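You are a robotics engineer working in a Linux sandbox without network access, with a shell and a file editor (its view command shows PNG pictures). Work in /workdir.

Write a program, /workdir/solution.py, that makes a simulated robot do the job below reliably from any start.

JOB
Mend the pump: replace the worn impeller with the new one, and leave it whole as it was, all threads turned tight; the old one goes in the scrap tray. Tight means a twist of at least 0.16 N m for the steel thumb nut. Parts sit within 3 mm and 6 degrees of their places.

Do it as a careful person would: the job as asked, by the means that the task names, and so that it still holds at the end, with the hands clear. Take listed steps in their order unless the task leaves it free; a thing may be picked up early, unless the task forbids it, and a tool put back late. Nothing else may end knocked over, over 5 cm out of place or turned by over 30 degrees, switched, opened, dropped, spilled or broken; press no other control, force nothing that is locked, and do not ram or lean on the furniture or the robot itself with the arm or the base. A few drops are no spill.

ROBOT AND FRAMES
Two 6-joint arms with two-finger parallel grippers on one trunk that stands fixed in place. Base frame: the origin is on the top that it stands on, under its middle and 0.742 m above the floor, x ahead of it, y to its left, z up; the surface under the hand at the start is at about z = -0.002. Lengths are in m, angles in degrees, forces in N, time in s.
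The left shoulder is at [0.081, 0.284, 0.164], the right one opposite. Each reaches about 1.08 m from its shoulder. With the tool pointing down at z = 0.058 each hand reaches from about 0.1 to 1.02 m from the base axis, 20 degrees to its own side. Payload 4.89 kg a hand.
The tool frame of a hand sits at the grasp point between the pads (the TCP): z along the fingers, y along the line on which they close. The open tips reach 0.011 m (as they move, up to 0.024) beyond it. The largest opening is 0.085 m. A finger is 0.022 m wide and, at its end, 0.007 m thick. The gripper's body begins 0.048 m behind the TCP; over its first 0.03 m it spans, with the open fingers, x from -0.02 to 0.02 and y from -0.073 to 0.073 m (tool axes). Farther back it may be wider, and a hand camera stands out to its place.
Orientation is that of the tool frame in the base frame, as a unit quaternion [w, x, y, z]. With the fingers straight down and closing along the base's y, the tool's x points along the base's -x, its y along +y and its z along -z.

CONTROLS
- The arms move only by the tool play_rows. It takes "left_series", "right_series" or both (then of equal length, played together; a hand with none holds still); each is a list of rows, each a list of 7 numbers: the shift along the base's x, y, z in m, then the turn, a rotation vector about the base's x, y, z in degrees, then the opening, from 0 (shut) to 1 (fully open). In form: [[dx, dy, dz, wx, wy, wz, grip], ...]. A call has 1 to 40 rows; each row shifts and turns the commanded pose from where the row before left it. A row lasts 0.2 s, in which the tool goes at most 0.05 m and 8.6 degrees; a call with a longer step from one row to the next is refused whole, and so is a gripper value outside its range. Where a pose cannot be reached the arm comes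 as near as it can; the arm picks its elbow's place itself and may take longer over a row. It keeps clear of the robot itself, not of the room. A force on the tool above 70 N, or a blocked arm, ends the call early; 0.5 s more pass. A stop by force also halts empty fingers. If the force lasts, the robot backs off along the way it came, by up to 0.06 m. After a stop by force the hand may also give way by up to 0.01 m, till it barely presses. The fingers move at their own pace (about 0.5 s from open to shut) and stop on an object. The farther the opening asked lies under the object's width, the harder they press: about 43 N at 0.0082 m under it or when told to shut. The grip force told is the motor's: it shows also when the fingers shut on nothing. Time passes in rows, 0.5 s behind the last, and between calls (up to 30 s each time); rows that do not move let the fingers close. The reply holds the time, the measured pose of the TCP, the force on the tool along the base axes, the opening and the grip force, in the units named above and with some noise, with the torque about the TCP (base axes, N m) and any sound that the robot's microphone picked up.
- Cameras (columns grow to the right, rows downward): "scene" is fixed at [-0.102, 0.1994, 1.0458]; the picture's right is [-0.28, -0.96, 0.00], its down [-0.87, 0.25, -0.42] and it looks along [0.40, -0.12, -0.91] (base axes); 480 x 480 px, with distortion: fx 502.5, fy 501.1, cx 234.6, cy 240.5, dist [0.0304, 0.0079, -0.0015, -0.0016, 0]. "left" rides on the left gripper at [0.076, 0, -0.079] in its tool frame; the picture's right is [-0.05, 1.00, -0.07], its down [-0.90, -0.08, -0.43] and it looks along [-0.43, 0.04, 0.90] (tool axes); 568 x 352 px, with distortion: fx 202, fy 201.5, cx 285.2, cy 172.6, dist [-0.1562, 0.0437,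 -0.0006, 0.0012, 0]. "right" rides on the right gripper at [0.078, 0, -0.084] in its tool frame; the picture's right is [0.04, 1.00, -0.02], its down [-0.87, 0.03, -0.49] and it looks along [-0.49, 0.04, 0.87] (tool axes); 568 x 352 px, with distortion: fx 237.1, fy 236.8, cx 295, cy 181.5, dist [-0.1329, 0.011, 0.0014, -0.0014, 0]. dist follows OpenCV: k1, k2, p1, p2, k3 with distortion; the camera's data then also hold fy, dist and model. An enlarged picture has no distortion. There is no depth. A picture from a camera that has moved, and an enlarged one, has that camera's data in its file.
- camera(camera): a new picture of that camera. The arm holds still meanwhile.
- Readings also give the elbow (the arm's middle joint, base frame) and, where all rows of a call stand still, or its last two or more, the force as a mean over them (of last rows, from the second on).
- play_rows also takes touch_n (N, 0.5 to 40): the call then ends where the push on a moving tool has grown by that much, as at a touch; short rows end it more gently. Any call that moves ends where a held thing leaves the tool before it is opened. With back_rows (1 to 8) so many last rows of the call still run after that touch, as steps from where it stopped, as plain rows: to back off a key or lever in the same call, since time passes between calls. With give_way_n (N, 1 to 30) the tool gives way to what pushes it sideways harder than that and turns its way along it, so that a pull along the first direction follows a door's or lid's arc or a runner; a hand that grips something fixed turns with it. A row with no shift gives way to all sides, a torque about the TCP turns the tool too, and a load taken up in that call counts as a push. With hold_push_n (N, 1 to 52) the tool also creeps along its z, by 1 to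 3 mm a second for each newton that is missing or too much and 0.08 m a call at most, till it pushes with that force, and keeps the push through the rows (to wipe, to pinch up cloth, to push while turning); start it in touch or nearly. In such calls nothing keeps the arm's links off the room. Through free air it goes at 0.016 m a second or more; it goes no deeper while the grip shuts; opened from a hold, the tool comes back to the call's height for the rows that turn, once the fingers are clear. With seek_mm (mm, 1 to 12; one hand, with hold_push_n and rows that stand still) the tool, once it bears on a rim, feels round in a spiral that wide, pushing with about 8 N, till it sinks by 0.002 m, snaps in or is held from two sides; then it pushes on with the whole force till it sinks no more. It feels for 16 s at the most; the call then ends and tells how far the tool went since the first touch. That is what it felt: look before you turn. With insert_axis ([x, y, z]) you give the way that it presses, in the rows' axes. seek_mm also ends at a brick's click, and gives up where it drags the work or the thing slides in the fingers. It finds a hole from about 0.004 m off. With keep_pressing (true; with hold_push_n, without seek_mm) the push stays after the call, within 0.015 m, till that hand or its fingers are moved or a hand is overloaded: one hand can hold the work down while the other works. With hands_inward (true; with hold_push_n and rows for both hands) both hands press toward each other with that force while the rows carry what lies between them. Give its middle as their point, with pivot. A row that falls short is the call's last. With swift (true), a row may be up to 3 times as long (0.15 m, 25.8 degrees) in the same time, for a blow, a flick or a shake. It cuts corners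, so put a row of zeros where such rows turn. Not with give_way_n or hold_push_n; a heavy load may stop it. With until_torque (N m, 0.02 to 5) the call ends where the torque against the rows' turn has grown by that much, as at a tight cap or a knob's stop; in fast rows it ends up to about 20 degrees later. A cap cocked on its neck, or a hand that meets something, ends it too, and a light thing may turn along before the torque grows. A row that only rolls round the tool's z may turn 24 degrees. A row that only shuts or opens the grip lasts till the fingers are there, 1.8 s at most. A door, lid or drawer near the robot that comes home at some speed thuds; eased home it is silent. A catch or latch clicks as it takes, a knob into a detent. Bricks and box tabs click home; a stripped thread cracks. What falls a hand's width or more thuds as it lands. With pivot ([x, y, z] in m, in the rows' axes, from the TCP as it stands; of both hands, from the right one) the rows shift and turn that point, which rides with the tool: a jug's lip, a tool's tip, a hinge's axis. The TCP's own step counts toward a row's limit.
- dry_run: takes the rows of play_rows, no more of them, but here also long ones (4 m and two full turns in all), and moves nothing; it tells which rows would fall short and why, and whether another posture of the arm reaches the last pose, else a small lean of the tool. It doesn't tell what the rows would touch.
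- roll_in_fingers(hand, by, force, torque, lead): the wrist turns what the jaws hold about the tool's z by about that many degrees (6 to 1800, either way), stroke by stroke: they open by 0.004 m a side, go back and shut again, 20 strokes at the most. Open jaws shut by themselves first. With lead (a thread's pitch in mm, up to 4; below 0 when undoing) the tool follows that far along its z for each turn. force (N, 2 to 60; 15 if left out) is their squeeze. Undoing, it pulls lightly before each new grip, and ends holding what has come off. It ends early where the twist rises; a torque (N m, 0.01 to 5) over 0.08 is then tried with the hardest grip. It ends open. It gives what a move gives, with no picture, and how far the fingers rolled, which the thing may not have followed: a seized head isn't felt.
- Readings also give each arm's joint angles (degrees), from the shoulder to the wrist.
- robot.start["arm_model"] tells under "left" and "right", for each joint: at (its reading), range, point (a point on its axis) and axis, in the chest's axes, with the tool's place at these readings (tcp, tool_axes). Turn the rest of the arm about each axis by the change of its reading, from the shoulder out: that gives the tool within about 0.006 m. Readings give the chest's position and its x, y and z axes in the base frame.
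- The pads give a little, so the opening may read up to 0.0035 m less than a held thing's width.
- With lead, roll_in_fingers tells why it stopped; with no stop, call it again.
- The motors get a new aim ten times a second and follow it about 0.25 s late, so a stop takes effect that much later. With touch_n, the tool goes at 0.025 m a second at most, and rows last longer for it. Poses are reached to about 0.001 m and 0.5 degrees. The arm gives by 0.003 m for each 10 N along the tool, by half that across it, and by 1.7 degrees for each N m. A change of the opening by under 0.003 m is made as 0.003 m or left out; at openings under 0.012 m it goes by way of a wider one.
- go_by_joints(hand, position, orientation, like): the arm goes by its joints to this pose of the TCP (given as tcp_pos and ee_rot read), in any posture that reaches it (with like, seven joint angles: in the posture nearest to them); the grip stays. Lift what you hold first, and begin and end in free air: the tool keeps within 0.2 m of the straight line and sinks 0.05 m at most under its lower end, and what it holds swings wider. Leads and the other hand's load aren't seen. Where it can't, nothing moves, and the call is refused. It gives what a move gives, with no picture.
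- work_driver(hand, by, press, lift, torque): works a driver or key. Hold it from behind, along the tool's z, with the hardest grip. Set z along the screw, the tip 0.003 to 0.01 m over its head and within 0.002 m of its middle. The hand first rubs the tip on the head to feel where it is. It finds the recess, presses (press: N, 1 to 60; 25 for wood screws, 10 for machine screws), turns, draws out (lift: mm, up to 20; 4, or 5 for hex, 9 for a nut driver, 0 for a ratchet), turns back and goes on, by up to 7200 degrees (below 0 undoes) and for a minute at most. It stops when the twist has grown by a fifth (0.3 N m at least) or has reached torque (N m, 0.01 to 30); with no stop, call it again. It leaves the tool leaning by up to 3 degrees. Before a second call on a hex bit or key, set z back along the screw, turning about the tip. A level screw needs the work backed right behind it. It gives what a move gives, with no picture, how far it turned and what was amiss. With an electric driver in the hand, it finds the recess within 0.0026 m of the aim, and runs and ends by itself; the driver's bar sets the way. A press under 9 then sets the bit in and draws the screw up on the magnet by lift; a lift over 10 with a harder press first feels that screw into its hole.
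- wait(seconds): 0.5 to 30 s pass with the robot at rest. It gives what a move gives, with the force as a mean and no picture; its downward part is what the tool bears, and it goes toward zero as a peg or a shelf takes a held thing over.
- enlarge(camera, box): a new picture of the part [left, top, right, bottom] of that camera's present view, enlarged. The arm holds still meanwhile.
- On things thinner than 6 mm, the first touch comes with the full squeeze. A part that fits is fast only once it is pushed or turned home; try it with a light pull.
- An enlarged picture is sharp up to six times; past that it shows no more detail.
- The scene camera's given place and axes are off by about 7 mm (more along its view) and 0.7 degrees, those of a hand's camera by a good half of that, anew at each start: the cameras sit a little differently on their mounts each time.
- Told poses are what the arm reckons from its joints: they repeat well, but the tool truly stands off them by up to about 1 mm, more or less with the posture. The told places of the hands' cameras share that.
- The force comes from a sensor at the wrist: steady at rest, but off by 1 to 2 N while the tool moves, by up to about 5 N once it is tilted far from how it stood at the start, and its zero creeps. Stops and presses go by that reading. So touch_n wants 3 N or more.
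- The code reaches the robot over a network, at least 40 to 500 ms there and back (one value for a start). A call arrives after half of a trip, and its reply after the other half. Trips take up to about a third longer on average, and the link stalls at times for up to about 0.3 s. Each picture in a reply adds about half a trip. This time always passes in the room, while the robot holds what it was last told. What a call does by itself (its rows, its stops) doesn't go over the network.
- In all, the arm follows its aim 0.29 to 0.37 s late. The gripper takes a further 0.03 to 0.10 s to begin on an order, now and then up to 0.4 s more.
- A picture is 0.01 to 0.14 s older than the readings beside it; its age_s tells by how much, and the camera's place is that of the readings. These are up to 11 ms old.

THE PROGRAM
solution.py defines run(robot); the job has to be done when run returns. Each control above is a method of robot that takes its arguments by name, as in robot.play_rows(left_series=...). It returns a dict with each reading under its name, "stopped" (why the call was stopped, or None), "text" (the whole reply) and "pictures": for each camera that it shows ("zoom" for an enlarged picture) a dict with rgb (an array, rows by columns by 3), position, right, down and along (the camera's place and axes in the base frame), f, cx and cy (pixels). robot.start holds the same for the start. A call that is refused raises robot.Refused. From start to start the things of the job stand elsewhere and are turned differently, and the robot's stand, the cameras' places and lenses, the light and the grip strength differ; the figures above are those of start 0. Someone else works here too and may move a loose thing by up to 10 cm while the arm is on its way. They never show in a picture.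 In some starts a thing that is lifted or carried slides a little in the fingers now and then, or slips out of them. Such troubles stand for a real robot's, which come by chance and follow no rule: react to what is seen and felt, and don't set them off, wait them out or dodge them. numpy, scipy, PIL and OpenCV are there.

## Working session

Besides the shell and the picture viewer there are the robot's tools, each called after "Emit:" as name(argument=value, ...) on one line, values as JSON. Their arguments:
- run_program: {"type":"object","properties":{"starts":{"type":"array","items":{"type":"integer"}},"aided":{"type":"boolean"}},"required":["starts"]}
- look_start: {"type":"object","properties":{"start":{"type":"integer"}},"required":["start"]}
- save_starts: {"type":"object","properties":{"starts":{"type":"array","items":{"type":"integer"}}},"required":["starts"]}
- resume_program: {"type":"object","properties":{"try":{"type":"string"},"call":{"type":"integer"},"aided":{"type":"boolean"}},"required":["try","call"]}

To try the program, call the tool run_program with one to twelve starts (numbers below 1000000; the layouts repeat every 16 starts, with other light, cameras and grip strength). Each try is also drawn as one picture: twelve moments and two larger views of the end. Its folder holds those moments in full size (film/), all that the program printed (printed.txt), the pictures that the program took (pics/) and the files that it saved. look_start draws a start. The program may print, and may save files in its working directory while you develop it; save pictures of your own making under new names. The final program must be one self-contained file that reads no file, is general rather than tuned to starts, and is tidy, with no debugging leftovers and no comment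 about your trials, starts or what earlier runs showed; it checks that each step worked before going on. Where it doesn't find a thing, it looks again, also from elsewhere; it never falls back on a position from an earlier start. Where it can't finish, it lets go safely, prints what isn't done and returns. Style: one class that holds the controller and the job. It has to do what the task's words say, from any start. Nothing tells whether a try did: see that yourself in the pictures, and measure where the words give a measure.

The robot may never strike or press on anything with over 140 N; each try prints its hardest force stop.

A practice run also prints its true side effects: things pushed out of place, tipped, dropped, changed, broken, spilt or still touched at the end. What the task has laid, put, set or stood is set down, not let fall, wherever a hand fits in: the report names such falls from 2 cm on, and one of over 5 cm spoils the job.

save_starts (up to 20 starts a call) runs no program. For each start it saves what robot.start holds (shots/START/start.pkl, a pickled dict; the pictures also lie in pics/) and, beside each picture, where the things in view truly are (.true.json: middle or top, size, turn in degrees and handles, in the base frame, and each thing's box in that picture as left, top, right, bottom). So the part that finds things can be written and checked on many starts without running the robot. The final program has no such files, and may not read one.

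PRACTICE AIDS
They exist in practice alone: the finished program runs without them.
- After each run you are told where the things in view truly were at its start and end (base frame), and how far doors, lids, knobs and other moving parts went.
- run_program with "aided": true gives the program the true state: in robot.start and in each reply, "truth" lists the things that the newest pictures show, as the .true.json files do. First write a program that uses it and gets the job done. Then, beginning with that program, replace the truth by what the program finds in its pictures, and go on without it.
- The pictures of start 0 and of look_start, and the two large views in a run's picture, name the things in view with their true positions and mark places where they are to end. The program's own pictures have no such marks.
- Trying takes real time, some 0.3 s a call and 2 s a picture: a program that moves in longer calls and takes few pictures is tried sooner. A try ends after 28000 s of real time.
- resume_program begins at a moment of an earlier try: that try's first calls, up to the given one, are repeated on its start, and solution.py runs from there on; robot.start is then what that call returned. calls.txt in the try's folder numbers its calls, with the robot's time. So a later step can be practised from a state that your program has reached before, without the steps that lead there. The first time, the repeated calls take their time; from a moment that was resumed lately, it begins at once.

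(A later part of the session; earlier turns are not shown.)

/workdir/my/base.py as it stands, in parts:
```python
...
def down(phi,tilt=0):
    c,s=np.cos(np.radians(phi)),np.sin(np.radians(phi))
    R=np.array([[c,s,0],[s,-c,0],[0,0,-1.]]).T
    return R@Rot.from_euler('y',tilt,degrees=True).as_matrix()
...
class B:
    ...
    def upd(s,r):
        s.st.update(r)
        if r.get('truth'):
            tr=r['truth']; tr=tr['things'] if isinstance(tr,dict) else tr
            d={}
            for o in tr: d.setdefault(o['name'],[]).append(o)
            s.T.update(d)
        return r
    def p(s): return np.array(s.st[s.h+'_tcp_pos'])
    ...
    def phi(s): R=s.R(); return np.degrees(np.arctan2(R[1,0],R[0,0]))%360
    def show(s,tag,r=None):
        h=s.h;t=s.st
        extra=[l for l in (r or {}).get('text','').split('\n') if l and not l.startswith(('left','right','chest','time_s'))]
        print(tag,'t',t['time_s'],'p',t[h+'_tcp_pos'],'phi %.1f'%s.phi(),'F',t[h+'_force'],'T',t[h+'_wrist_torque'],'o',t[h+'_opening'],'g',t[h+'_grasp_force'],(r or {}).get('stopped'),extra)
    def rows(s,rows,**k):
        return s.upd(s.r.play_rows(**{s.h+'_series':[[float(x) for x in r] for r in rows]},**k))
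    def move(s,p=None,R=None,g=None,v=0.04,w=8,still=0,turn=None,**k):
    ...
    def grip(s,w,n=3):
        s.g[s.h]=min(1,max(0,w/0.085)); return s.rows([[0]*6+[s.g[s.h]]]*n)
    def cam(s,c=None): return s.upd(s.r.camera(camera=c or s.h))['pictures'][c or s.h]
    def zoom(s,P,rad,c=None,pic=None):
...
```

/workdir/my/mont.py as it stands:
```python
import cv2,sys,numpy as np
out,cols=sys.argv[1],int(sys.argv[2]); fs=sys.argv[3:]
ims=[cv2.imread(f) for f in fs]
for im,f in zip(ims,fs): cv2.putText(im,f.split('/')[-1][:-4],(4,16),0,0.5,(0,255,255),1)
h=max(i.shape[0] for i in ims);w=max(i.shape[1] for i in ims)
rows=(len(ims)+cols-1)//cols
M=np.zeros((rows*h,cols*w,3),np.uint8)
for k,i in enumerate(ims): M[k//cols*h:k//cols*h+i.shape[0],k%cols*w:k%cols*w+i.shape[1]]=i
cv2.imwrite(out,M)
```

View /workdir/my/m.png

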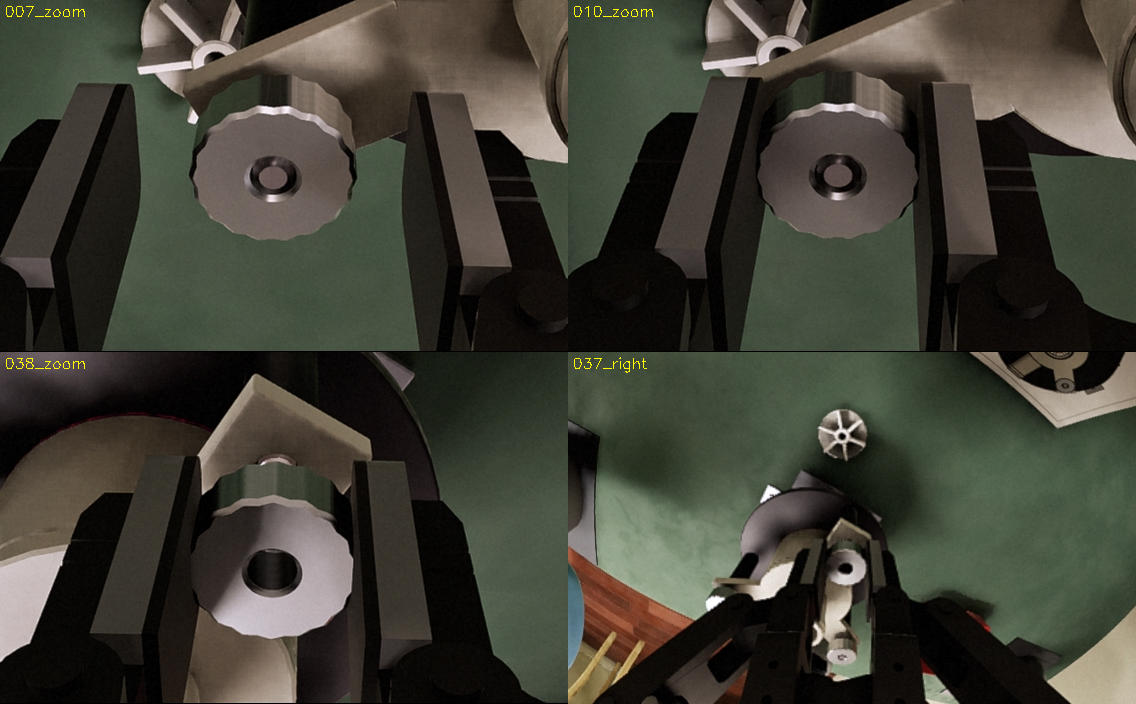

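```bash
cd /workdir && cat > my/e.py <<'E'
def run(robot):
    b=B(robot); b.g['right']=0
    def tr(n): 
        b.cam(); print('   ',n,[(o['centre'],o['yaw'],o['tilt'],o['foot_top_z']) for o in b.T[n]])
    def park(x,y,z,g):
        b.move([*b.p()[:2],0.165],v=0.004); b.show('lift')
        b.move([*b.p()[:2],0.21])
        q=b.st['right_joint angles']; cur=180+q[0]-q[6]
        b.move([x,y,0.21],turn=240-cur)
        b.move([x,y,z+0.008],down(240))
        r=b.move([x,y,z-0.004],v=0.001,touch_n=4); b.show('down',r)
        b.grip(g); b.move([x,y,0.21])
    park(0.3,-0.08,0.024,0.035)
    for N,y in (([0.163,0.102],-0.13),([0.159,0.011],-0.18)):
        b.move([*N,0.21],g=0.4); b.move([*N,0.15]); b.move([*N,0.133],v=0.005,still=2)
        r=b.upd(robot.roll_in_fingers(hand='right',by=-1800,force=30,lead=-0.8,torque=0.6)); b.show('roll',r)
        park(0.3,y,0.024,0.035)
    tr('steel thumb nut')
    P=[0.1875,0.055]
    b.move([*P,0.21],g=0.5); b.zoom([*P,0.11],0.07); b.move([*P,0.16]); b.move([*P,0.137],v=0.005,still=2); b.show('at')
    b.zoom([*P,0.12],0.03)
    r=b.grip(0); b.show('grip',r)
    for z in (0.139,0.142,0.147,0.155,0.17):
        r=b.move([*b.p()[:2],z],v=0.002,still=2); b.show('up',r)
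    b.zoom([*P,0.14],0.07)
    park(0.33,-0.29,0.070,0.045)
    tr('pump housing')
    b.move([*P,0.21],g=1); b.move([*P,0.15]); b.zoom([*P,0.08],0.07);b.zoom([*P,0.08],0.03)
    tr('shaft cap'); tr('worn impeller')
    b.move([*P,0.15],g=0.35,still=2)
E
cat my/base.py my/e.py > solution.py
```

```text
(no output)
```

Emit:
resume_program(try="runs/005_start0", call=26, aided=true)

```text
start 0: the program ran to its end; ended at 392 s after 62 calls; force stops 0; side effects: the hand isn't clear of dp housing; dp nut2 was turned back after it was tightened; picture: runs/006_start0/film.png
truly, at the start (base frame, m): new impeller middle [0.278, 0.082, 0.005], turned -20.0 degrees; pump housing middle [0.188, 0.055, 0.1], turned -93.0 degrees; steel thumb nut middle [0.24, 0.053, 0.115], turned 50.0 degrees; steel thumb nut middle [0.163, 0.102, 0.114], turned -93.0 degrees; steel thumb nut middle [0.159, 0.011, 0.115], turned -76.0 degrees; worn impeller middle [0.187, 0.055, 0.077], turned -93.0 degrees; scrap top [0.105, -0.167, 0.002], turned -174.0 degrees; leaflet middle [0.48, 0.113, 0.122], turned -86.0 degrees
truly, at the end (base frame, m): new impeller middle [0.278, 0.082, 0.005], turned -20.0 degrees; pump housing middle [0.188, 0.055, 0.1], turned -93.0 degrees; steel thumb nut middle [0.301, -0.079, 0.005], turned -120.0 degrees; steel thumb nut middle [0.163, 0.102, 0.116], turned 68.0 degrees; steel thumb nut middle [0.159, 0.011, 0.117], turned 67.0 degrees; scrap top [0.105, -0.167, 0.002], turned -174.0 degrees; scrap tray middle [0.105, -0.167, 0.013], turned -174.0 degrees; leaflet middle [0.48, 0.113, 0.122], turned -86.0 degrees
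28, 0.1019, 0.1647] phi 39.5 F [-0.4, 0.5, 0.0] T [-0.06, -0.04, -0.01] o 0.034 g 0.1 None []
down t 263.2 p [0.3, -0.1296, 0.0211] phi 240.3 F [0.0, 0.6, 1.4] T [-0.08, 0.04, 0.02] o 0.034 g 0.5 None []
roll t 336.5 p [0.1586, 0.0105, 0.1361] phi 30.3 F [-0.3, 0.5, 0.1] T [-0.05, -0.03, 0.01] o 0.0337 g 0.2 None ['fingers rolled: -870.0', 'strokes: 6']
lift t 338.9 p [0.1583, 0.0102, 0.1643] phi 30.3 F [-0.1, -0.1, -0.3] T [0.02, 0.01, -0.01] o 0.0337 g 0.1 None []
down t 349.9 p [0.3001, -0.1795, 0.0212] phi 240.0 F [0.0, 0.9, 0.6] T [-0.09, 0.0, 0.02] o 0.0337 g 0.1 stopped in row 13 (right hand): the force on the tool changed by as much as was asked; the commanded pose now lies on the row's line, as far along as the tool got ["stopped in row 13 (right hand): the force on the tool changed by as much as was asked; the commanded pose now lies on the row's line, as far along as the tool got"]
    steel thumb nut [([0.301, -0.079, 0.005], -120.0, 0, [-0.002, 0.011]), ([0.163, 0.102, 0.116], 68.0, 0, [0.109, 0.122]), ([0.159, 0.011, 0.117], 67.0, 0, [0.11, 0.123])]
at t 359.2 p [0.1873, 0.0549, 0.1367] phi 240.1 F [0.0, 0.4, 0.4] T [-0.04, 0.01, 0.02] o 0.0423 g 0.0 None []
grip t 361.3 p [0.1873, 0.0549, 0.1369] phi 240.1 F [-0.4, 0.5, 0.5] T [-0.04, -0.09, 0.01] o 0.0296 g 43.0 None []
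up t 362.8 p [0.1871, 0.055, 0.1389] phi 240.1 F [0.0, 0.2, -0.8] T [-0.03, 0.01, -0.01] o 0.0296 g 43.1 None []
up t 364.4 p [0.1869, 0.0553, 0.1395] phi 240.0 F [-0.7, 2.2, -7.9] T [-0.2, -0.13, -0.03] o 0.0296 g 42.2 None []
up t 366.4 p [0.1867, 0.0553, 0.1398] phi 240.0 F [-1.1, 7.2, -26.6] T [0.06, -0.2, -0.05] o 0.0296 g 42.7 None []
up t 368.9 p [0.1882, 0.0549, 0.1649] phi 240.0 F [-0.1, 0.2, 0.3] T [-0.01, 0.0, 0.01] o 0.0 g 31.4 stopped in row 10 (right hand): the held thing left the tool; the commanded pose is now the measured one ['stopped in row 10 (right hand): the held thing left the tool; the commanded pose is now the measured one']
up t 370.7 p [0.1881, 0.055, 0.1703] phi 240.1 F [0.0, 0.5, 0.1] T [-0.06, 0.01, 0.0] o 0.0 g 31.1 None []
lift t 372.3 p [0.1879, 0.0551, 0.1647] phi 240.1 F [-0.1, 0.1, 0.6] T [0.0, -0.01, 0.02] o 0.0 g 31.1 None []
down t 381.3 p [0.3307, -0.2901, 0.0661] phi 240.0 F [-0.1, 0.1, 0.5] T [-0.01, -0.01, 0.02] o 0.0 g 31.4 None []
    pump housing [([0.187, 0.055, 0.1], -93.0, 0, [0.065, 0.135])]
    shaft cap [([0.187, 0.055, 0.092], -93.0, 0, [0.085, 0.098])]
    worn impeller [([0.187, 0.055, 0.077], -93.0, 0, [0.069, 0.085])]
```

```bash
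cd /workdir; head -3 runs/006_start0/printed.txt | cut -c1-200; python3 - <<'E'
s=open('my/e.py').read()
s=s.replace("""        r=b.upd(robot.roll_in_fingers(hand='right',by=-1800,force=30,lead=-0.8,torque=0.6)); b.show('roll',r)
""","""        for k in range(4):
            r=b.upd(robot.roll_in_fingers(hand='right',by=-1800,force=30,lead=-0.8,torque=0.6)); b.show('roll',r)
            if r['stopped']: break
""")
open('my/e.py','w').write(s)
s=open('my/base.py').read()
s=s.replace("(r or {}).get('stopped'),extra","[e.replace('(right hand)','').split('; the commanded')[0] for e in extra]")
open('my/base.py','w').write(s)
E
cat my/base.py my/e.py > solution.py
```

```text
lift t 165.5 p [0.2397, 0.0526, 0.1646] phi 29.0 F [0.1, 0.7, -0.3] T [-0.1, 0.04, -0.01] o 0.0213 g 42.9 None []
down t 176.4 p [0.3009, -0.0788, 0.0222] phi 240.3 F [0.0, 0.5, 0.4] T [-0.08, -0.01, 0.02] o 0.0213 g 42.5 stopped in row 13 (right hand): the force on the tool changed by as much as was asked; the c
roll t 249.8 p [0.1628, 0.1023, 0.1352] phi 39.5 F [0.1, 0.0, 0.0] T [0.03, 0.03, 0.0] o 0.034 g 0.1 None ['fingers rolled: -880.0', 'strokes: 6']
```

Emit:
resume_program(try="runs/005_start0", call=26, aided=true)

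```text
start 0: the program ran to its end; ended at 542 s after 65 calls; force stops 0; side effects: none; picture: runs/007_start0/film.png
truly, at the start (base frame, m): new impeller middle [0.278, 0.082, 0.005], turned -20.0 degrees; pump housing middle [0.188, 0.055, 0.1], turned -93.0 degrees; steel thumb nut middle [0.24, 0.053, 0.115], turned 50.0 degrees; steel thumb nut middle [0.163, 0.102, 0.114], turned -93.0 degrees; steel thumb nut middle [0.159, 0.011, 0.115], turned -76.0 degrees; worn impeller middle [0.187, 0.055, 0.077], turned -93.0 degrees; scrap top [0.105, -0.167, 0.002], turned -174.0 degrees; leaflet middle [0.48, 0.113, 0.122], turned -86.0 degrees
truly, at the end (base frame, m): new impeller middle [0.278, 0.082, 0.005], turned -20.0 degrees; pump housing middle [0.331, -0.29, 0.033], turned -91.0 degrees; shaft cap middle [0.187, 0.055, 0.092], turned -93.0 degrees; steel thumb nut middle [0.301, -0.079, 0.005], turned -120.0 degrees; steel thumb nut middle [0.305, -0.245, 0.047], turned 76.0 degrees; steel thumb nut middle [0.302, -0.335, 0.047], turned 68.0 degrees; worn impeller middle [0.187, 0.055, 0.077], turned -93.0 degrees; scrap top [0.105, -0.167, 0.002], turned -174.0 degrees; scrap tray middle [0.105, -0.167, 0.013], turned -174.0 degrees; leaflet middle [0.48, 0.113, 0.122], turned -86.0 degrees
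s: 6']
roll t 341.7 p [0.1627, 0.1015, 0.1429] phi 39.2 F [-0.4, 0.3, 0.0] T [-0.03, -0.02, 0.0] o 0.0216 g 42.8 ['fingers rolled: -180.0', 'strokes: 2', 'stopped: it has come off its thread and is still held']
lift t 343.7 p [0.1626, 0.1016, 0.1653] phi 39.2 F [-0.5, 0.6, 0.0] T [-0.09, -0.05, 0.0] o 0.0343 g 0.0 []
down t 354.8 p [0.2999, -0.1304, 0.0212] phi 239.9 F [-0.5, -0.3, 3.5] T [-0.01, 0.04, 0.01] o 0.0343 g 0.6 []
roll t 429.6 p [0.1581, 0.0106, 0.1349] phi 30.4 F [-0.1, 0.4, 0.3] T [-0.05, -0.01, 0.02] o 0.0337 g 0.0 ['fingers rolled: -870.0', 'strokes: 6']
roll t 488.0 p [0.1587, 0.0112, 0.1408] phi 30.4 F [-0.6, 0.3, -0.3] T [-0.03, -0.06, 0.0] o 0.0216 g 43.2 ['fingers rolled: -720.0', 'strokes: 5', 'stopped: it has come off its thread and is still held']
lift t 490.1 p [0.1585, 0.0113, 0.1654] phi 30.4 F [0.2, 0.4, 0.0] T [-0.05, 0.04, 0.0] o 0.0343 g 0.1 []
down t 501.1 p [0.2996, -0.1798, 0.0211] phi 240.2 F [-0.5, 0.5, 0.9] T [-0.03, -0.06, 0.01] o 0.0343 g 0.2 ['stopped in row 13 : the force on the tool changed by as much as was asked']
    steel thumb nut [([0.301, -0.079, 0.005], -120.0, 0, [-0.002, 0.011]), ([0.163, 0.102, 0.118], 75.0, 0, [0.112, 0.125]), ([0.159, 0.011, 0.118], 67.0, 0, [0.112, 0.125])]
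at t 510.6 p [0.187, 0.0549, 0.1372] phi 240.2 F [0.1, 0.6, 0.4] T [-0.08, 0.01, 0.03] o 0.0423 g 0.1 []
grip t 512.6 p [0.187, 0.055, 0.1374] phi 240.2 F [0.0, 0.9, 0.4] T [-0.1, 0.0, 0.02] o 0.0296 g 42.1 []
up t 514.0 p [0.187, 0.0548, 0.138] phi 240.2 F [-0.2, 0.5, -0.3] T [-0.06, -0.02, 0.01] o 0.0296 g 43.1 []
up t 515.5 p [0.1871, 0.0549, 0.142] phi 240.2 F [0.1, 0.8, -0.6] T [-0.1, 0.02, -0.01] o 0.0296 g 42.5 []
up t 517.3 p [0.1872, 0.0553, 0.1482] phi 240.2 F [-0.9, 1.0, -1.2] T [-0.08, -0.05, -0.03] o 0.0296 g 42.5 []
up t 519.3 p [0.187, 0.0554, 0.154] phi 240.2 F [-0.2, 0.4, -1.0] T [-0.04, -0.04, -0.01] o 0.0296 g 42.9 []
up t 522.3 p [0.187, 0.055, 0.1709] phi 240.2 F [-0.4, 0.9, -0.8] T [-0.12, -0.08, 0.0] o 0.0296 g 42.3 []
lift t 523.9 p [0.187, 0.0551, 0.165] phi 240.2 F [-0.6, 0.6, -0.9] T [-0.07, -0.09, 0.01] o 0.0296 g 42.1 []
down t 531.9 p [0.3306, -0.2891, 0.0722] phi 239.8 F [0.1, 0.7, 0.9] T [-0.05, 0.0, 0.03] o 0.0296 g 42.7 ['stopped in row 9 : the force on the tool changed by as much as was asked']
    pump housing [([0.331, -0.29, 0.033], -91.0, 0, [-0.002, 0.069])]
    shaft cap [([0.187, 0.055, 0.092], -93.0, 0, [0.085, 0.098])]
    worn impeller [([0.187, 0.055, 0.077], -93.0, 0, [0.069, 0.085])]
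```

```bash
cd /workdir && python3 my/mont.py my/m.png 2 $(ls runs/007_start0/pics/*zoom.png | tail -4); tail -2 runs/007_start0/calls.txt
```

```text
90 540.5 s camera
91 542.3 s play_rows
```

View /workdir/my/m.png

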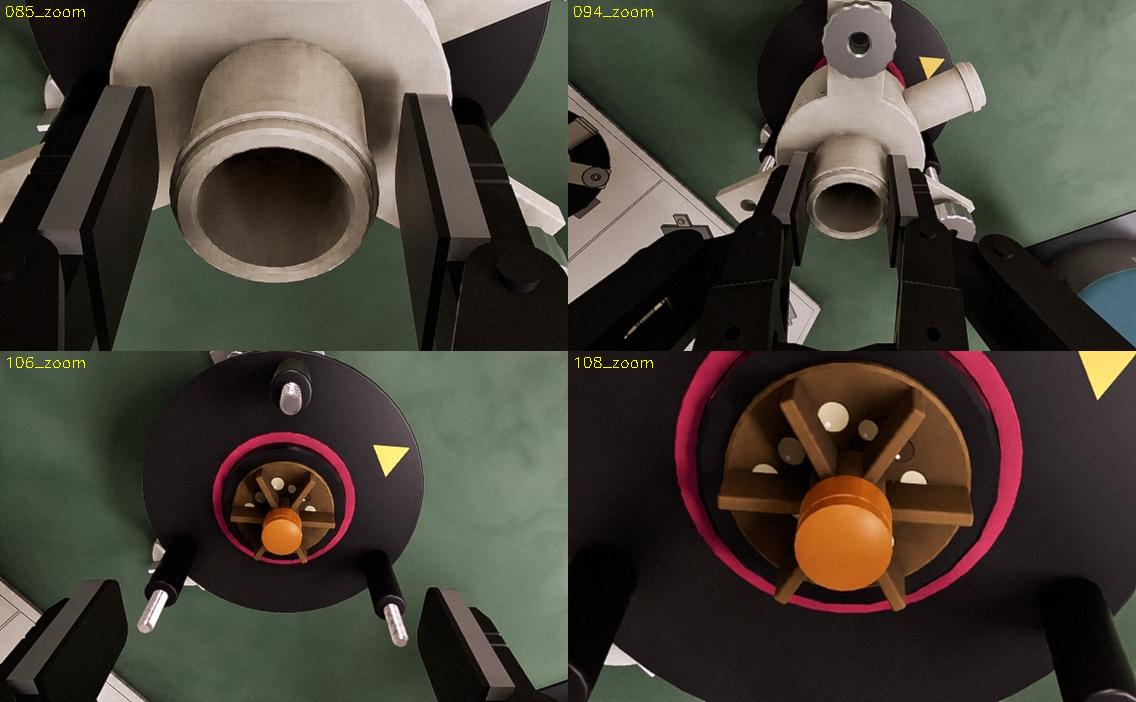

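```bash
cd /workdir && cat > my/e.py <<'E'
def run(robot):
    b=B(robot); b.g['right']=0.35
    def tr(n): 
        b.cam(); print('   ',n,[(o['centre'],o['yaw'],o['tilt'],o['foot_top_z']) for o in b.T[n]])
    P=[0.1872,0.055]
    b.move([*P,0.111],down(237),v=0.005,still=2); b.show('at')
    r=b.grip(0); b.show('grip',r)
    for z in (0.112,0.114,0.116,0.118,0.121,0.125,0.135):
        r=b.rows([[0,0,0.001,0,0,0,0]]*2+[[0]*7]*2); b.show('up',r)
    tr('shaft cap')
    b.move([*P,0.16],v=0.005); b.zoom([*P,0.14],0.025)
    b.move([0.24,-0.1,0.16]); b.move([0.24,-0.1,0.032]);r=b.move([0.24,-0.1,0.02],v=0.001,touch_n=4); b.show('down',r)
    b.grip(0.03); b.move([0.24,-0.1,0.16]); tr('shaft cap')
    b.move([*P,0.16],g=0.66); b.move([*P,0.125]); b.zoom([*P,0.085],0.02)
    b.move([*P,0.095],v=0.003,touch_n=5,still=2); b.show('at')
    r=b.grip(0); b.show('grip',r); b.zoom([*P,0.085],0.035)
    for z in range(5):
        r=b.rows([[0,0,0.001,0,0,0,0]]*2+[[0]*7]*2); b.show('up',r)
    b.move([*P,0.16],v=0.005); tr('worn impeller')
    b.move([0.105,-0.167,0.16]); b.move([0.105,-0.167,0.04]); r=b.move([0.105,-0.167,0.02],v=0.001,touch_n=4); b.show('down',r)
    b.grip(0.055); b.move([0.105,-0.167,0.16]); tr('worn impeller')
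    b.move([*P,0.16],g=0.66); b.move([*P,0.125]); b.zoom([*P,0.082],0.02)
    b.move([*P,0.16]); b.move([P[0]+0.04,P[1]+0.07,0.16]); b.zoom([*P,0.082],0.02)
    b.move([0.278,0.082+0.07,0.16],down(270),g=1);  b.zoom([0.278,0.082,0.01],0.025)
    b.move([0.278,0.082,0.16],down(340),g=0.66); b.zoom([0.278,0.082,0.01],0.025)
E
cat my/base.py my/e.py > solution.py
```

```text
(no output)
```

Emit:
resume_program(try="runs/007_start0", call=91, aided=true)

```text
start 0: the program ran to its end; ended at 611 s after 54 calls; force stops 0; side effects: none; picture: runs/008_start0/film.png
truly, at the start (base frame, m): new impeller middle [0.278, 0.082, 0.005], turned -20.0 degrees; pump housing middle [0.188, 0.055, 0.1], turned -93.0 degrees; steel thumb nut middle [0.24, 0.053, 0.115], turned 50.0 degrees; steel thumb nut middle [0.163, 0.102, 0.114], turned -93.0 degrees; steel thumb nut middle [0.159, 0.011, 0.115], turned -76.0 degrees; worn impeller middle [0.187, 0.055, 0.077], turned -93.0 degrees; scrap top [0.105, -0.167, 0.002], turned -174.0 degrees; leaflet middle [0.48, 0.113, 0.122], turned -86.0 degrees
truly, at the end (base frame, m): new impeller middle [0.278, 0.082, 0.005], turned -20.0 degrees; pump housing middle [0.331, -0.288, 0.033], turned -93.0 degrees; shaft cap middle [0.24, -0.1, 0.005], turned -94.0 degrees; steel thumb nut middle [0.301, -0.078, 0.005], turned -120.0 degrees; steel thumb nut middle [0.306, -0.241, 0.047], turned 78.0 degrees; steel thumb nut middle [0.301, -0.332, 0.047], turned 66.0 degrees; worn impeller middle [0.106, -0.167, 0.009], turned -93.0 degrees; scrap top [0.105, -0.167, 0.002], turned -174.0 degrees; leaflet middle [0.48, 0.113, 0.122], turned -86.0 degrees; scrap tray middle [0.105, -0.167,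 0.013], turned -174.0 degrees
at t 543.3 p [0.1876, 0.0547, 0.1114] phi 237.5 F [-0.4, 0.7, 0.4] T [-0.09, -0.05, 0.01] o 0.0299 g 0.1 []
grip t 544.9 p [0.1871, 0.055, 0.1116] phi 237.5 F [-2.0, 2.6, 1.7] T [-0.11, 0.07, 0.02] o 0.0148 g 42.3 []
up t 546.5 p [0.1871, 0.0551, 0.1116] phi 237.5 F [0.3, 1.4, -4.9] T [-0.1, 0.0, 0.01] o 0.0148 g 43.0 []
up t 548.0 p [0.1871, 0.0551, 0.1116] phi 237.5 F [0.6, 1.7, -11.8] T [-0.1, 0.0, 0.01] o 0.0148 g 42.7 []
up t 549.6 p [0.1871, 0.055, 0.1116] phi 237.5 F [0.9, 2.0, -18.6] T [-0.09, 0.02, 0.03] o 0.0148 g 42.6 []
up t 551.2 p [0.1873, 0.0547, 0.1191] phi 237.5 F [-0.3, 0.9, 0.0] T [-0.11, -0.05, 0.01] o 0.0148 g 42.8 ['heard: pop']
up t 552.7 p [0.187, 0.0545, 0.1211] phi 237.5 F [-0.1, 0.6, 0.2] T [-0.09, -0.01, 0.01] o 0.0148 g 42.8 []
up t 554.3 p [0.1868, 0.0546, 0.1231] phi 237.5 F [-0.1, 0.7, -0.5] T [-0.1, -0.01, 0.02] o 0.0148 g 42.6 []
up t 555.9 p [0.1868, 0.0545, 0.1251] phi 237.5 F [-0.6, 0.4, -0.2] T [-0.05, -0.09, 0.01] o 0.0148 g 42.8 []
    shaft cap [([0.187, 0.054, 0.105], -93.0, 0, [0.099, 0.112])]
down t 564.9 p [0.2396, -0.0997, 0.0243] phi 237.5 F [-0.3, 0.6, 0.9] T [-0.07, -0.03, 0.01] o 0.0148 g 43.1 ['stopped in row 11 : the force on the tool changed by as much as was asked']
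    shaft cap [([0.24, -0.1, 0.005], -94.0, 0, [-0.002, 0.011])]
at t 575.0 p [0.1872, 0.0548, 0.094] phi 237.5 F [-0.7, 0.7, 0.1] T [-0.1, -0.1, 0.02] o 0.0568 g 0.1 []
grip t 576.6 p [0.1871, 0.0549, 0.0943] phi 237.2 F [-0.3, 0.7, 0.8] T [-0.11, -0.05, 0.04] o 0.0423 g 42.6 []
up t 578.6 p [0.1871, 0.0549, 0.0943] phi 237.1 F [0.2, 1.1, -5.6] T [-0.04, -0.03, 0.03] o 0.0423 g 42.7 []
up t 580.2 p [0.1871, 0.0549, 0.0943] phi 237.1 F [0.2, 1.6, -12.2] T [-0.08, -0.08, 0.04] o 0.0423 g 42.6 []
up t 581.8 p [0.187, 0.0552, 0.0949] phi 237.1 F [0.2, 1.2, -17.2] T [-0.06, -0.05, 0.03] o 0.0423 g 42.2 []
up t 583.4 p [0.1871, 0.0549, 0.0964] phi 237.1 F [-0.2, 1.1, -17.4] T [-0.11, -0.05, 0.01] o 0.0423 g 43.0 []
up t 584.9 p [0.1869, 0.0549, 0.0987] phi 237.1 F [0.0, 1.1, -18.1] T [-0.11, -0.03, 0.01] o 0.0423 g 42.4 []
    worn impeller [([0.188, 0.054, 0.148], -93.0, 0, [0.141, 0.156])]
down t 595.8 p [0.1061, -0.1666, 0.027] phi 237.1 F [0.0, 0.4, 1.1] T [-0.03, -0.01, 0.02] o 0.0423 g 42.3 ['stopped in row 16 : the force on the tool changed by as much as was asked']
    worn impeller [([0.106, -0.167, 0.009], -93.0, 0, [0.002, 0.017])]
```

```bash
cd /workdir && d=$(ls -d runs/* | tail -1); head -9 $d/printed.txt | cut -c1-150; python3 my/mont.py my/m.png 2 $(ls $d/pics/*zoom.png | tail -7); tail -1 $d/calls.txt
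```

```text
at t 543.3 p [0.1876, 0.0547, 0.1114] phi 237.5 F [-0.4, 0.7, 0.4] T [-0.09, -0.05, 0.01] o 0.0299 g 0.1 []
grip t 544.9 p [0.1871, 0.055, 0.1116] phi 237.5 F [-2.0, 2.6, 1.7] T [-0.11, 0.07, 0.02] o 0.0148 g 42.3 []
up t 546.5 p [0.1871, 0.0551, 0.1116] phi 237.5 F [0.3, 1.4, -4.9] T [-0.1, 0.0, 0.01] o 0.0148 g 43.0 []
up t 548.0 p [0.1871, 0.0551, 0.1116] phi 237.5 F [0.6, 1.7, -11.8] T [-0.1, 0.0, 0.01] o 0.0148 g 42.7 []
up t 549.6 p [0.1871, 0.055, 0.1116] phi 237.5 F [0.9, 2.0, -18.6] T [-0.09, 0.02, 0.03] o 0.0148 g 42.6 []
up t 551.2 p [0.1873, 0.0547, 0.1191] phi 237.5 F [-0.3, 0.9, 0.0] T [-0.11, -0.05, 0.01] o 0.0148 g 42.8 ['heard: pop']
up t 552.7 p [0.187, 0.0545, 0.1211] phi 237.5 F [-0.1, 0.6, 0.2] T [-0.09, -0.01, 0.01] o 0.0148 g 42.8 []
up t 554.3 p [0.1868, 0.0546, 0.1231] phi 237.5 F [-0.1, 0.7, -0.5] T [-0.1, -0.01, 0.02] o 0.0148 g 42.6 []
up t 555.9 p [0.1868, 0.0545, 0.1251] phi 237.5 F [-0.6, 0.4, -0.2] T [-0.05, -0.09, 0.01] o 0.0148 g 42.8 []
145 610.5 s enlarge
```

View /workdir/my/m.png

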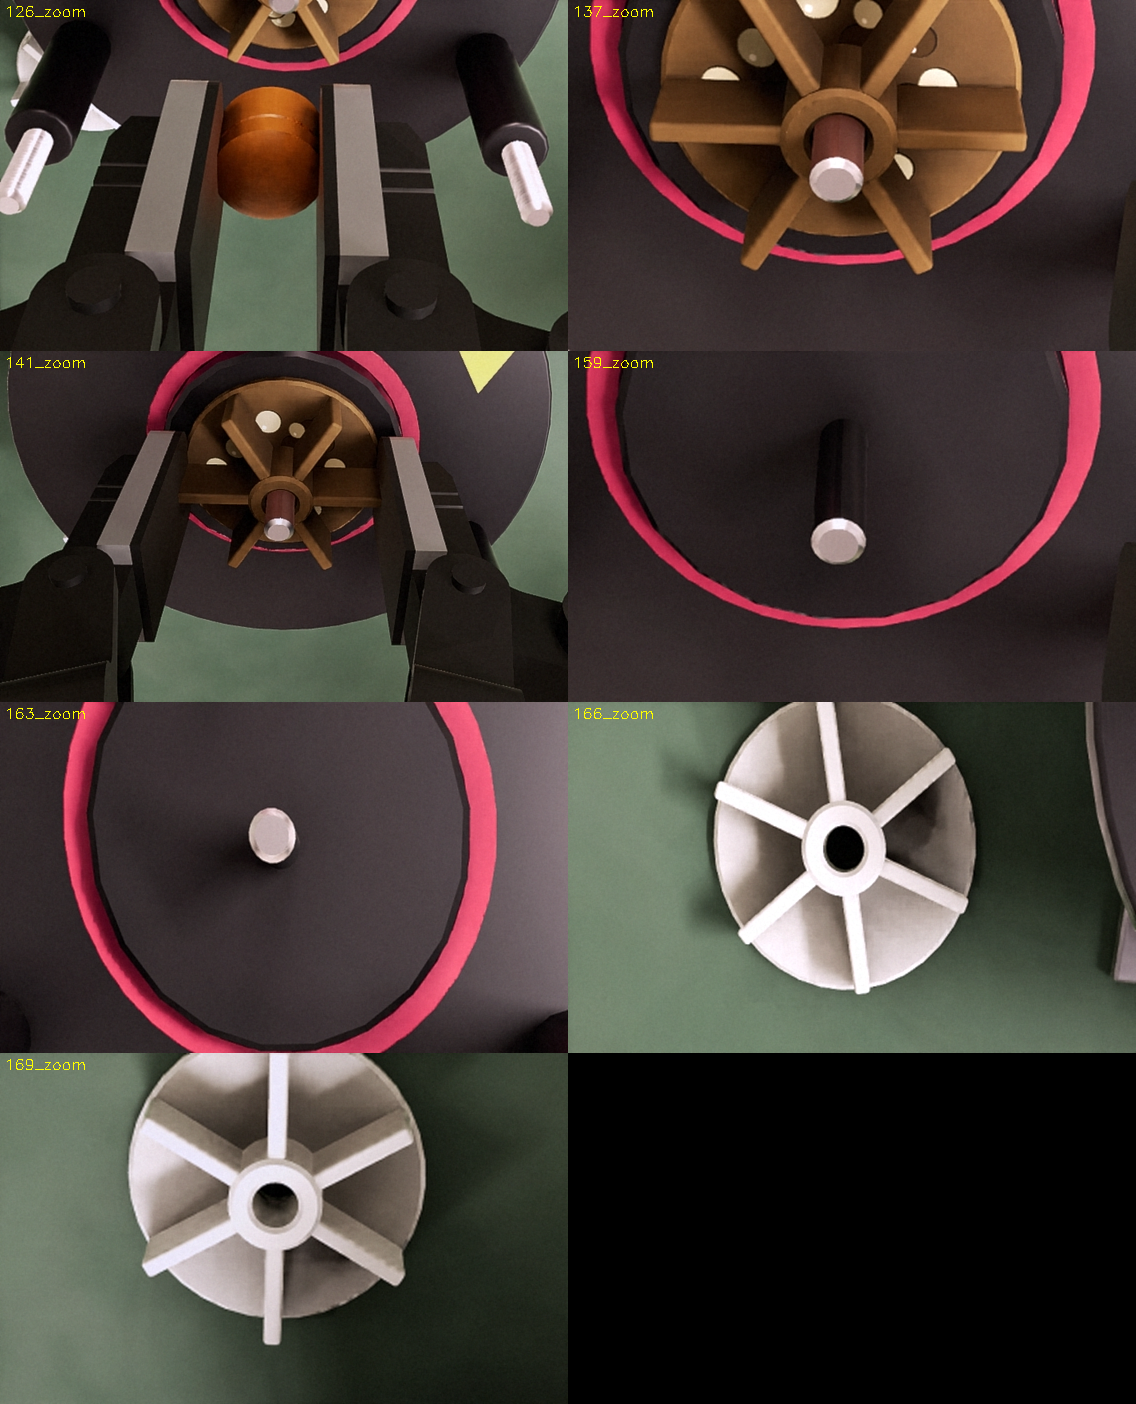

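```bash
cd /workdir && python3 - <<'E'
s=open('my/base.py').read()
s=s.replace("'T',t[h+'_wrist_torque'],","'Tz',t[h+'_wrist_torque'][2],")
open('my/base.py','w').write(s)
E
cat > my/e.py <<'E'
def run(robot):
    b=B(robot); b.g['right']=0.62
    def tr(n): 
        b.cam(); print('   ',n,[(o['centre'],o['yaw'],o['tilt'],o['foot_top_z']) for o in b.T[n]])
    P=np.array([0.1872,0.0551]); N=[0.278,0.082]
    b.move([*N,0.16],down(10)); r=b.move([*N,0.0225],v=0.004,touch_n=5,still=2); b.show('at',r)
    r=b.grip(0); b.show('grip',r); b.zoom([*N,0.01],0.035)
    b.move([*N,0.16],v=0.01); b.move([*P,0.16],down(357)); tr('new impeller')
    for off in (0.003,0.002,0.0013,0.0007):
        b.move([P[0]+off,P[1],0.123],v=0.01,still=1)
        r=b.move([P[0]+off,P[1],0.108],v=0.0006,touch_n=8); b.show('off%g'%off,r); tr('new impeller')
        b.move([P[0]+off,P[1],0.123],v=0.004)
    b.move([*P,0.123],still=1)
    r=b.move([*P,0.114],v=0.001,still=2); b.show('dn',r)
    for i in range(10):
        r=b.rows([[0,0,-0.001,0,0,0,0]]*3+[[0]*7]*2); b.show('dn',r)
        if b.st['right_force'][2]>35: break
    tr('new impeller')
    b.move(b.p()); b.grip(0.055); b.move([*P,0.16]); tr('new impeller')
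    C=[0.24,-0.1]
    b.move([*C,0.16],down(237),g=0.35); b.move([*C,0.04]); b.move([*C,0.0243],v=0.004,still=2); r=b.grip(0); b.show('grip',r)
    b.move([*C,0.16]); b.move([*P,0.16]); b.move([*P,0.125],still=2); tr('shaft cap')
    for i in range(14):
        r=b.rows([[0,0,-0.001,0,0,0,0]]*2+[[0]*7]*2); b.show('dn',r)
        if b.st['right_force'][2]>40: break
    b.move(b.p()); b.grip(0.03); b.move([*P,0.16]); tr('shaft cap')
E
cat my/base.py my/e.py > solution.py
```

```text
(no output)
```

Emit:
resume_program(try="runs/008_start0", call=145, aided=true)

```text
start 0: the program ran to its end; ended at 720 s after 67 calls; force stops 0; side effects: none; picture: runs/009_start0/film.png
truly, at the start (base frame, m): new impeller middle [0.278, 0.082, 0.005], turned -20.0 degrees; pump housing middle [0.188, 0.055, 0.1], turned -93.0 degrees; steel thumb nut middle [0.24, 0.053, 0.115], turned 50.0 degrees; steel thumb nut middle [0.163, 0.102, 0.114], turned -93.0 degrees; steel thumb nut middle [0.159, 0.011, 0.115], turned -76.0 degrees; worn impeller middle [0.187, 0.055, 0.077], turned -93.0 degrees; scrap top [0.105, -0.167, 0.002], turned -174.0 degrees; leaflet middle [0.48, 0.113, 0.122], turned -86.0 degrees
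truly, at the end (base frame, m): new impeller middle [0.187, 0.055, 0.077], turned -34.0 degrees; pump housing middle [0.331, -0.288, 0.033], turned -93.0 degrees; shaft cap middle [0.187, 0.055, 0.092], turned -99.0 degrees; steel thumb nut middle [0.301, -0.078, 0.005], turned -120.0 degrees; steel thumb nut middle [0.306, -0.241, 0.047], turned 78.0 degrees; steel thumb nut middle [0.301, -0.332, 0.047], turned 66.0 degrees; worn impeller middle [0.106, -0.167, 0.009], turned -93.0 degrees; scrap top [0.105, -0.167, 0.002], turned -174.0 degrees; scrap tray middle [0.105, -0.167, 0.013], turned -174.0 degrees; leaflet middle [0.48, 0.113, 0.122], turned -86.0 degrees
0.8, 0.7, 10.4] Tz 0.01 o 0.0423 g 42.6 []
dn t 662.5 p [0.187, 0.0557, 0.109] phi 357.0 F [-2.3, -2.3, 10.8] Tz 0.02 o 0.0423 g 42.5 []
dn t 664.3 p [0.1869, 0.0557, 0.1064] phi 357.0 F [-2.0, -2.7, 10.4] Tz 0.02 o 0.0423 g 42.8 []
dn t 666.0 p [0.1869, 0.0558, 0.1024] phi 357.0 F [-1.6, -2.4, 10.6] Tz 0.02 o 0.0423 g 42.5 []
dn t 667.8 p [0.187, 0.0557, 0.0995] phi 357.0 F [-1.7, -2.5, 10.9] Tz 0.02 o 0.0423 g 42.3 []
dn t 669.6 p [0.1868, 0.0557, 0.0972] phi 357.0 F [-1.6, -2.5, 11.6] Tz 0.02 o 0.0423 g 42.9 []
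dn t 671.4 p [0.187, 0.0557, 0.0952] phi 357.0 F [-1.7, -3.3, 14.3] Tz 0.02 o 0.0423 g 42.5 []
dn t 673.1 p [0.187, 0.0556, 0.0952] phi 357.0 F [-2.1, -2.7, 23.7] Tz 0.04 o 0.0423 g 43.0 []
dn t 674.9 p [0.187, 0.0557, 0.0951] phi 357.0 F [-3.0, -3.1, 28.7] Tz 0.02 o 0.0423 g 42.6 []
    new impeller [([0.187, 0.055, 0.077], -34.0, 0, [0.069, 0.085])]
    new impeller [([0.187, 0.055, 0.077], -34.0, 0, [0.069, 0.085])]
grip t 688.5 p [0.2408, -0.1001, 0.0244] phi 237.2 F [0.0, 0.1, 0.6] Tz 0.02 o 0.0148 g 42.8 []
    shaft cap [([0.188, 0.055, 0.105], -94.0, 0, [0.099, 0.112])]
dn t 695.0 p [0.188, 0.0549, 0.123] phi 237.2 F [0.1, 0.5, 0.9] Tz 0.02 o 0.0148 g 42.4 []
dn t 696.6 p [0.188, 0.0548, 0.1208] phi 237.2 F [-0.5, 0.6, 0.5] Tz 0.02 o 0.0148 g 42.8 []
dn t 698.2 p [0.188, 0.0551, 0.119] phi 237.2 F [-0.5, 0.8, 1.1] Tz 0.03 o 0.0148 g 42.4 []
dn t 699.8 p [0.1875, 0.0554, 0.117] phi 237.2 F [-1.8, 1.0, 0.9] Tz 0.01 o 0.0148 g 43.1 []
dn t 701.3 p [0.1875, 0.0553, 0.115] phi 237.2 F [-0.2, 0.3, 0.5] Tz 0.0 o 0.0148 g 42.9 []
dn t 702.9 p [0.1874, 0.0551, 0.1128] phi 237.2 F [0.0, 0.6, 0.0] Tz 0.0 o 0.0148 g 42.8 []
dn t 704.4 p [0.1874, 0.0552, 0.1124] phi 237.2 F [0.2, 0.3, 3.0] Tz 0.0 o 0.0148 g 43.3 []
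dn t 706.0 p [0.1875, 0.0555, 0.1124] phi 237.2 F [-0.7, -0.3, 7.9] Tz 0.02 o 0.0148 g 43.0 []
dn t 707.5 p [0.1874, 0.0556, 0.1123] phi 237.2 F [-1.8, -2.5, 13.3] Tz 0.01 o 0.0148 g 42.7 []
dn t 709.1 p [0.1874, 0.0556, 0.1123] phi 237.2 F [-1.5, -0.9, 17.8] Tz 0.02 o 0.0148 g 42.7 []
dn t 710.7 p [0.1875, 0.0557, 0.1122] phi 237.2 F [-2.2, -2.1, 23.0] Tz 0.01 o 0.0148 g 42.7 []
dn t 712.4 p [0.1875, 0.0557, 0.1121] phi 237.2 F [-2.3, -3.6, 27.7] Tz 0.01 o 0.0148 g 42.8 []
dn t 713.9 p [0.1874, 0.0557, 0.1103] phi 237.2 F [-6.2, -5.8, 29.3] Tz 0.03 o 0.0148 g 42.8 ['heard: snap']
dn t 715.5 p [0.1875, 0.0559, 0.1094] phi 237.2 F [-6.2, -3.4, 31.0] Tz 0.04 o 0.0148 g 43.1 []
    shaft cap [([0.187, 0.055, 0.092], -99.0, 0, [0.085, 0.098])]
```

```bash
cd /workdir && d=$(ls -d runs/* | tail -1); head -18 $d/printed.txt | cut -c1-150; tail -1 $d/calls.txt
```

```text
at t 620.4 p [0.2776, 0.0825, 0.0237] phi 10.2 F [-0.5, 0.4, 0.9] Tz 0.01 o 0.0532 g 0.1 []
grip t 621.9 p [0.2775, 0.0826, 0.0239] phi 10.2 F [-0.6, 0.6, 0.6] Tz 0.01 o 0.0423 g 42.6 []
    new impeller [([0.188, 0.055, 0.141], -34.0, 0, [0.134, 0.149])]
off0.003 t 632.8 p [0.191, 0.0555, 0.1187] phi 357.0 F [0.2, 0.3, 0.9] Tz 0.02 o 0.0423 g 42.6 ['stopped in row 14 : the force on the tool changed by 
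    new impeller [([0.191, 0.055, 0.1], -34.0, 0, [0.093, 0.108])]
off0.002 t 638.8 p [0.1898, 0.0546, 0.1188] phi 357.0 F [-0.1, 0.6, 1.0] Tz 0.01 o 0.0423 g 43.1 ['stopped in row 14 : the force on the tool changed b
    new impeller [([0.19, 0.054, 0.1], -34.0, 0, [0.093, 0.108])]
off0.0013 t 644.8 p [0.1883, 0.056, 0.1188] phi 357.0 F [0.0, 0.6, 0.4] Tz 0.03 o 0.0423 g 42.6 ['stopped in row 14 : the force on the tool changed by
    new impeller [([0.189, 0.056, 0.1], -34.0, 0, [0.093, 0.108])]
off0.0007 t 651.6 p [0.1874, 0.0557, 0.1173] phi 357.0 F [-0.1, 1.1, 0.7] Tz 0.02 o 0.0423 g 42.4 ['stopped in row 18 : the force on the tool changed 
    new impeller [([0.187, 0.055, 0.099], -34.0, 0, [0.091, 0.106])]
dn t 657.2 p [0.1873, 0.0553, 0.1172] phi 357.0 F [-1.0, -0.6, 9.5] Tz 0.02 o 0.0423 g 42.6 []
dn t 659.0 p [0.1872, 0.0558, 0.1148] phi 357.0 F [-1.2, -0.8, 10.4] Tz 0.01 o 0.0423 g 42.7 []
dn t 660.7 p [0.1868, 0.0556, 0.1118] phi 357.0 F [-0.8, 0.7, 10.4] Tz 0.01 o 0.0423 g 42.6 []
dn t 662.5 p [0.187, 0.0557, 0.109] phi 357.0 F [-2.3, -2.3, 10.8] Tz 0.02 o 0.0423 g 42.5 []
dn t 664.3 p [0.1869, 0.0557, 0.1064] phi 357.0 F [-2.0, -2.7, 10.4] Tz 0.02 o 0.0423 g 42.8 []
dn t 666.0 p [0.1869, 0.0558, 0.1024] phi 357.0 F [-1.6, -2.4, 10.6] Tz 0.02 o 0.0423 g 42.5 []
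dn t 667.8 p [0.187, 0.0557, 0.0995] phi 357.0 F [-1.7, -2.5, 10.9] Tz 0.02 o 0.0423 g 42.3 []
212 719.8 s camera
```

```bash
cd /workdir && cat > my/e.py <<'E'
def run(robot):
    b=B(robot); b.g['right']=0.5
    def tr(n): 
        b.cam(); print('   ',n,[(o['centre'],o['yaw'],o['tilt']) for o in b.T[n]])
    P=np.array([0.1872,0.0551]); H=[0.331,-0.288]
    b.move([*P,0.21]); b.move([*H,0.21],down(237)); tr('pump housing'); H=b.T['pump housing'][0]['centre'][:2]
    b.move([*H,0.11]); b.move([*H,0.072],v=0.005,still=2); r=b.grip(0); b.show('grip',r)
    b.move([*H,0.22]); b.move([*P,0.22]); b.move([*P,0.18],v=0.01,still=2); tr('pump housing')
    r=b.move([*P,0.132],v=0.0015,touch_n=8); b.show('dn',r); tr('pump housing')
    r=b.rows([[0]*7]*8,hold_push_n=15); b.show('push',r)
    b.move(b.p()); b.grip(0.042); b.move([*P,0.21]); tr('pump housing'); tr('steel thumb nut')
    N=b.T['steel thumb nut'][0]['centre'][:2]; N=[0.301,-0.078]
    b.move([*N,0.21]); b.move([*N,0.05]); b.move([*N,0.024],v=0.005,still=2); r=b.grip(0); b.show('grip',r)
    S=[0.2398,0.0528]
    b.move([*N,0.21]); b.move([*S,0.21]); b.move([*S,0.153],still=2); tr('steel thumb nut')
    r=b.move([*S,0.13],v=0.001,touch_n=5); b.show('dn',r); tr('steel thumb nut')
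    r=b.rows([[0]*7]*8,hold_push_n=6,seek_mm=2); b.show('seek',r)
    for k in range(4):
        r=b.upd(robot.roll_in_fingers(hand='right',by=1800,force=20,lead=0.8,torque=0.22)); b.show('roll',r); tr('steel thumb nut')
        if r['stopped']: break
    b.move(None,turn=(250-b.phi())%360-(360 if b.phi()<100 or b.phi()>250 else 0),still=3); b.show('free')
    r=b.grip(0); b.show('grip',r)
    for i in range(5):
        r=b.rows([[0,0,0,0,0,-1,0]]*2+[[0]*7]*3); b.show('tw',r)
    tr('steel thumb nut')
    b.grip(0.035)
E
cat my/base.py my/e.py > solution.py
```

```text
(no output)
```

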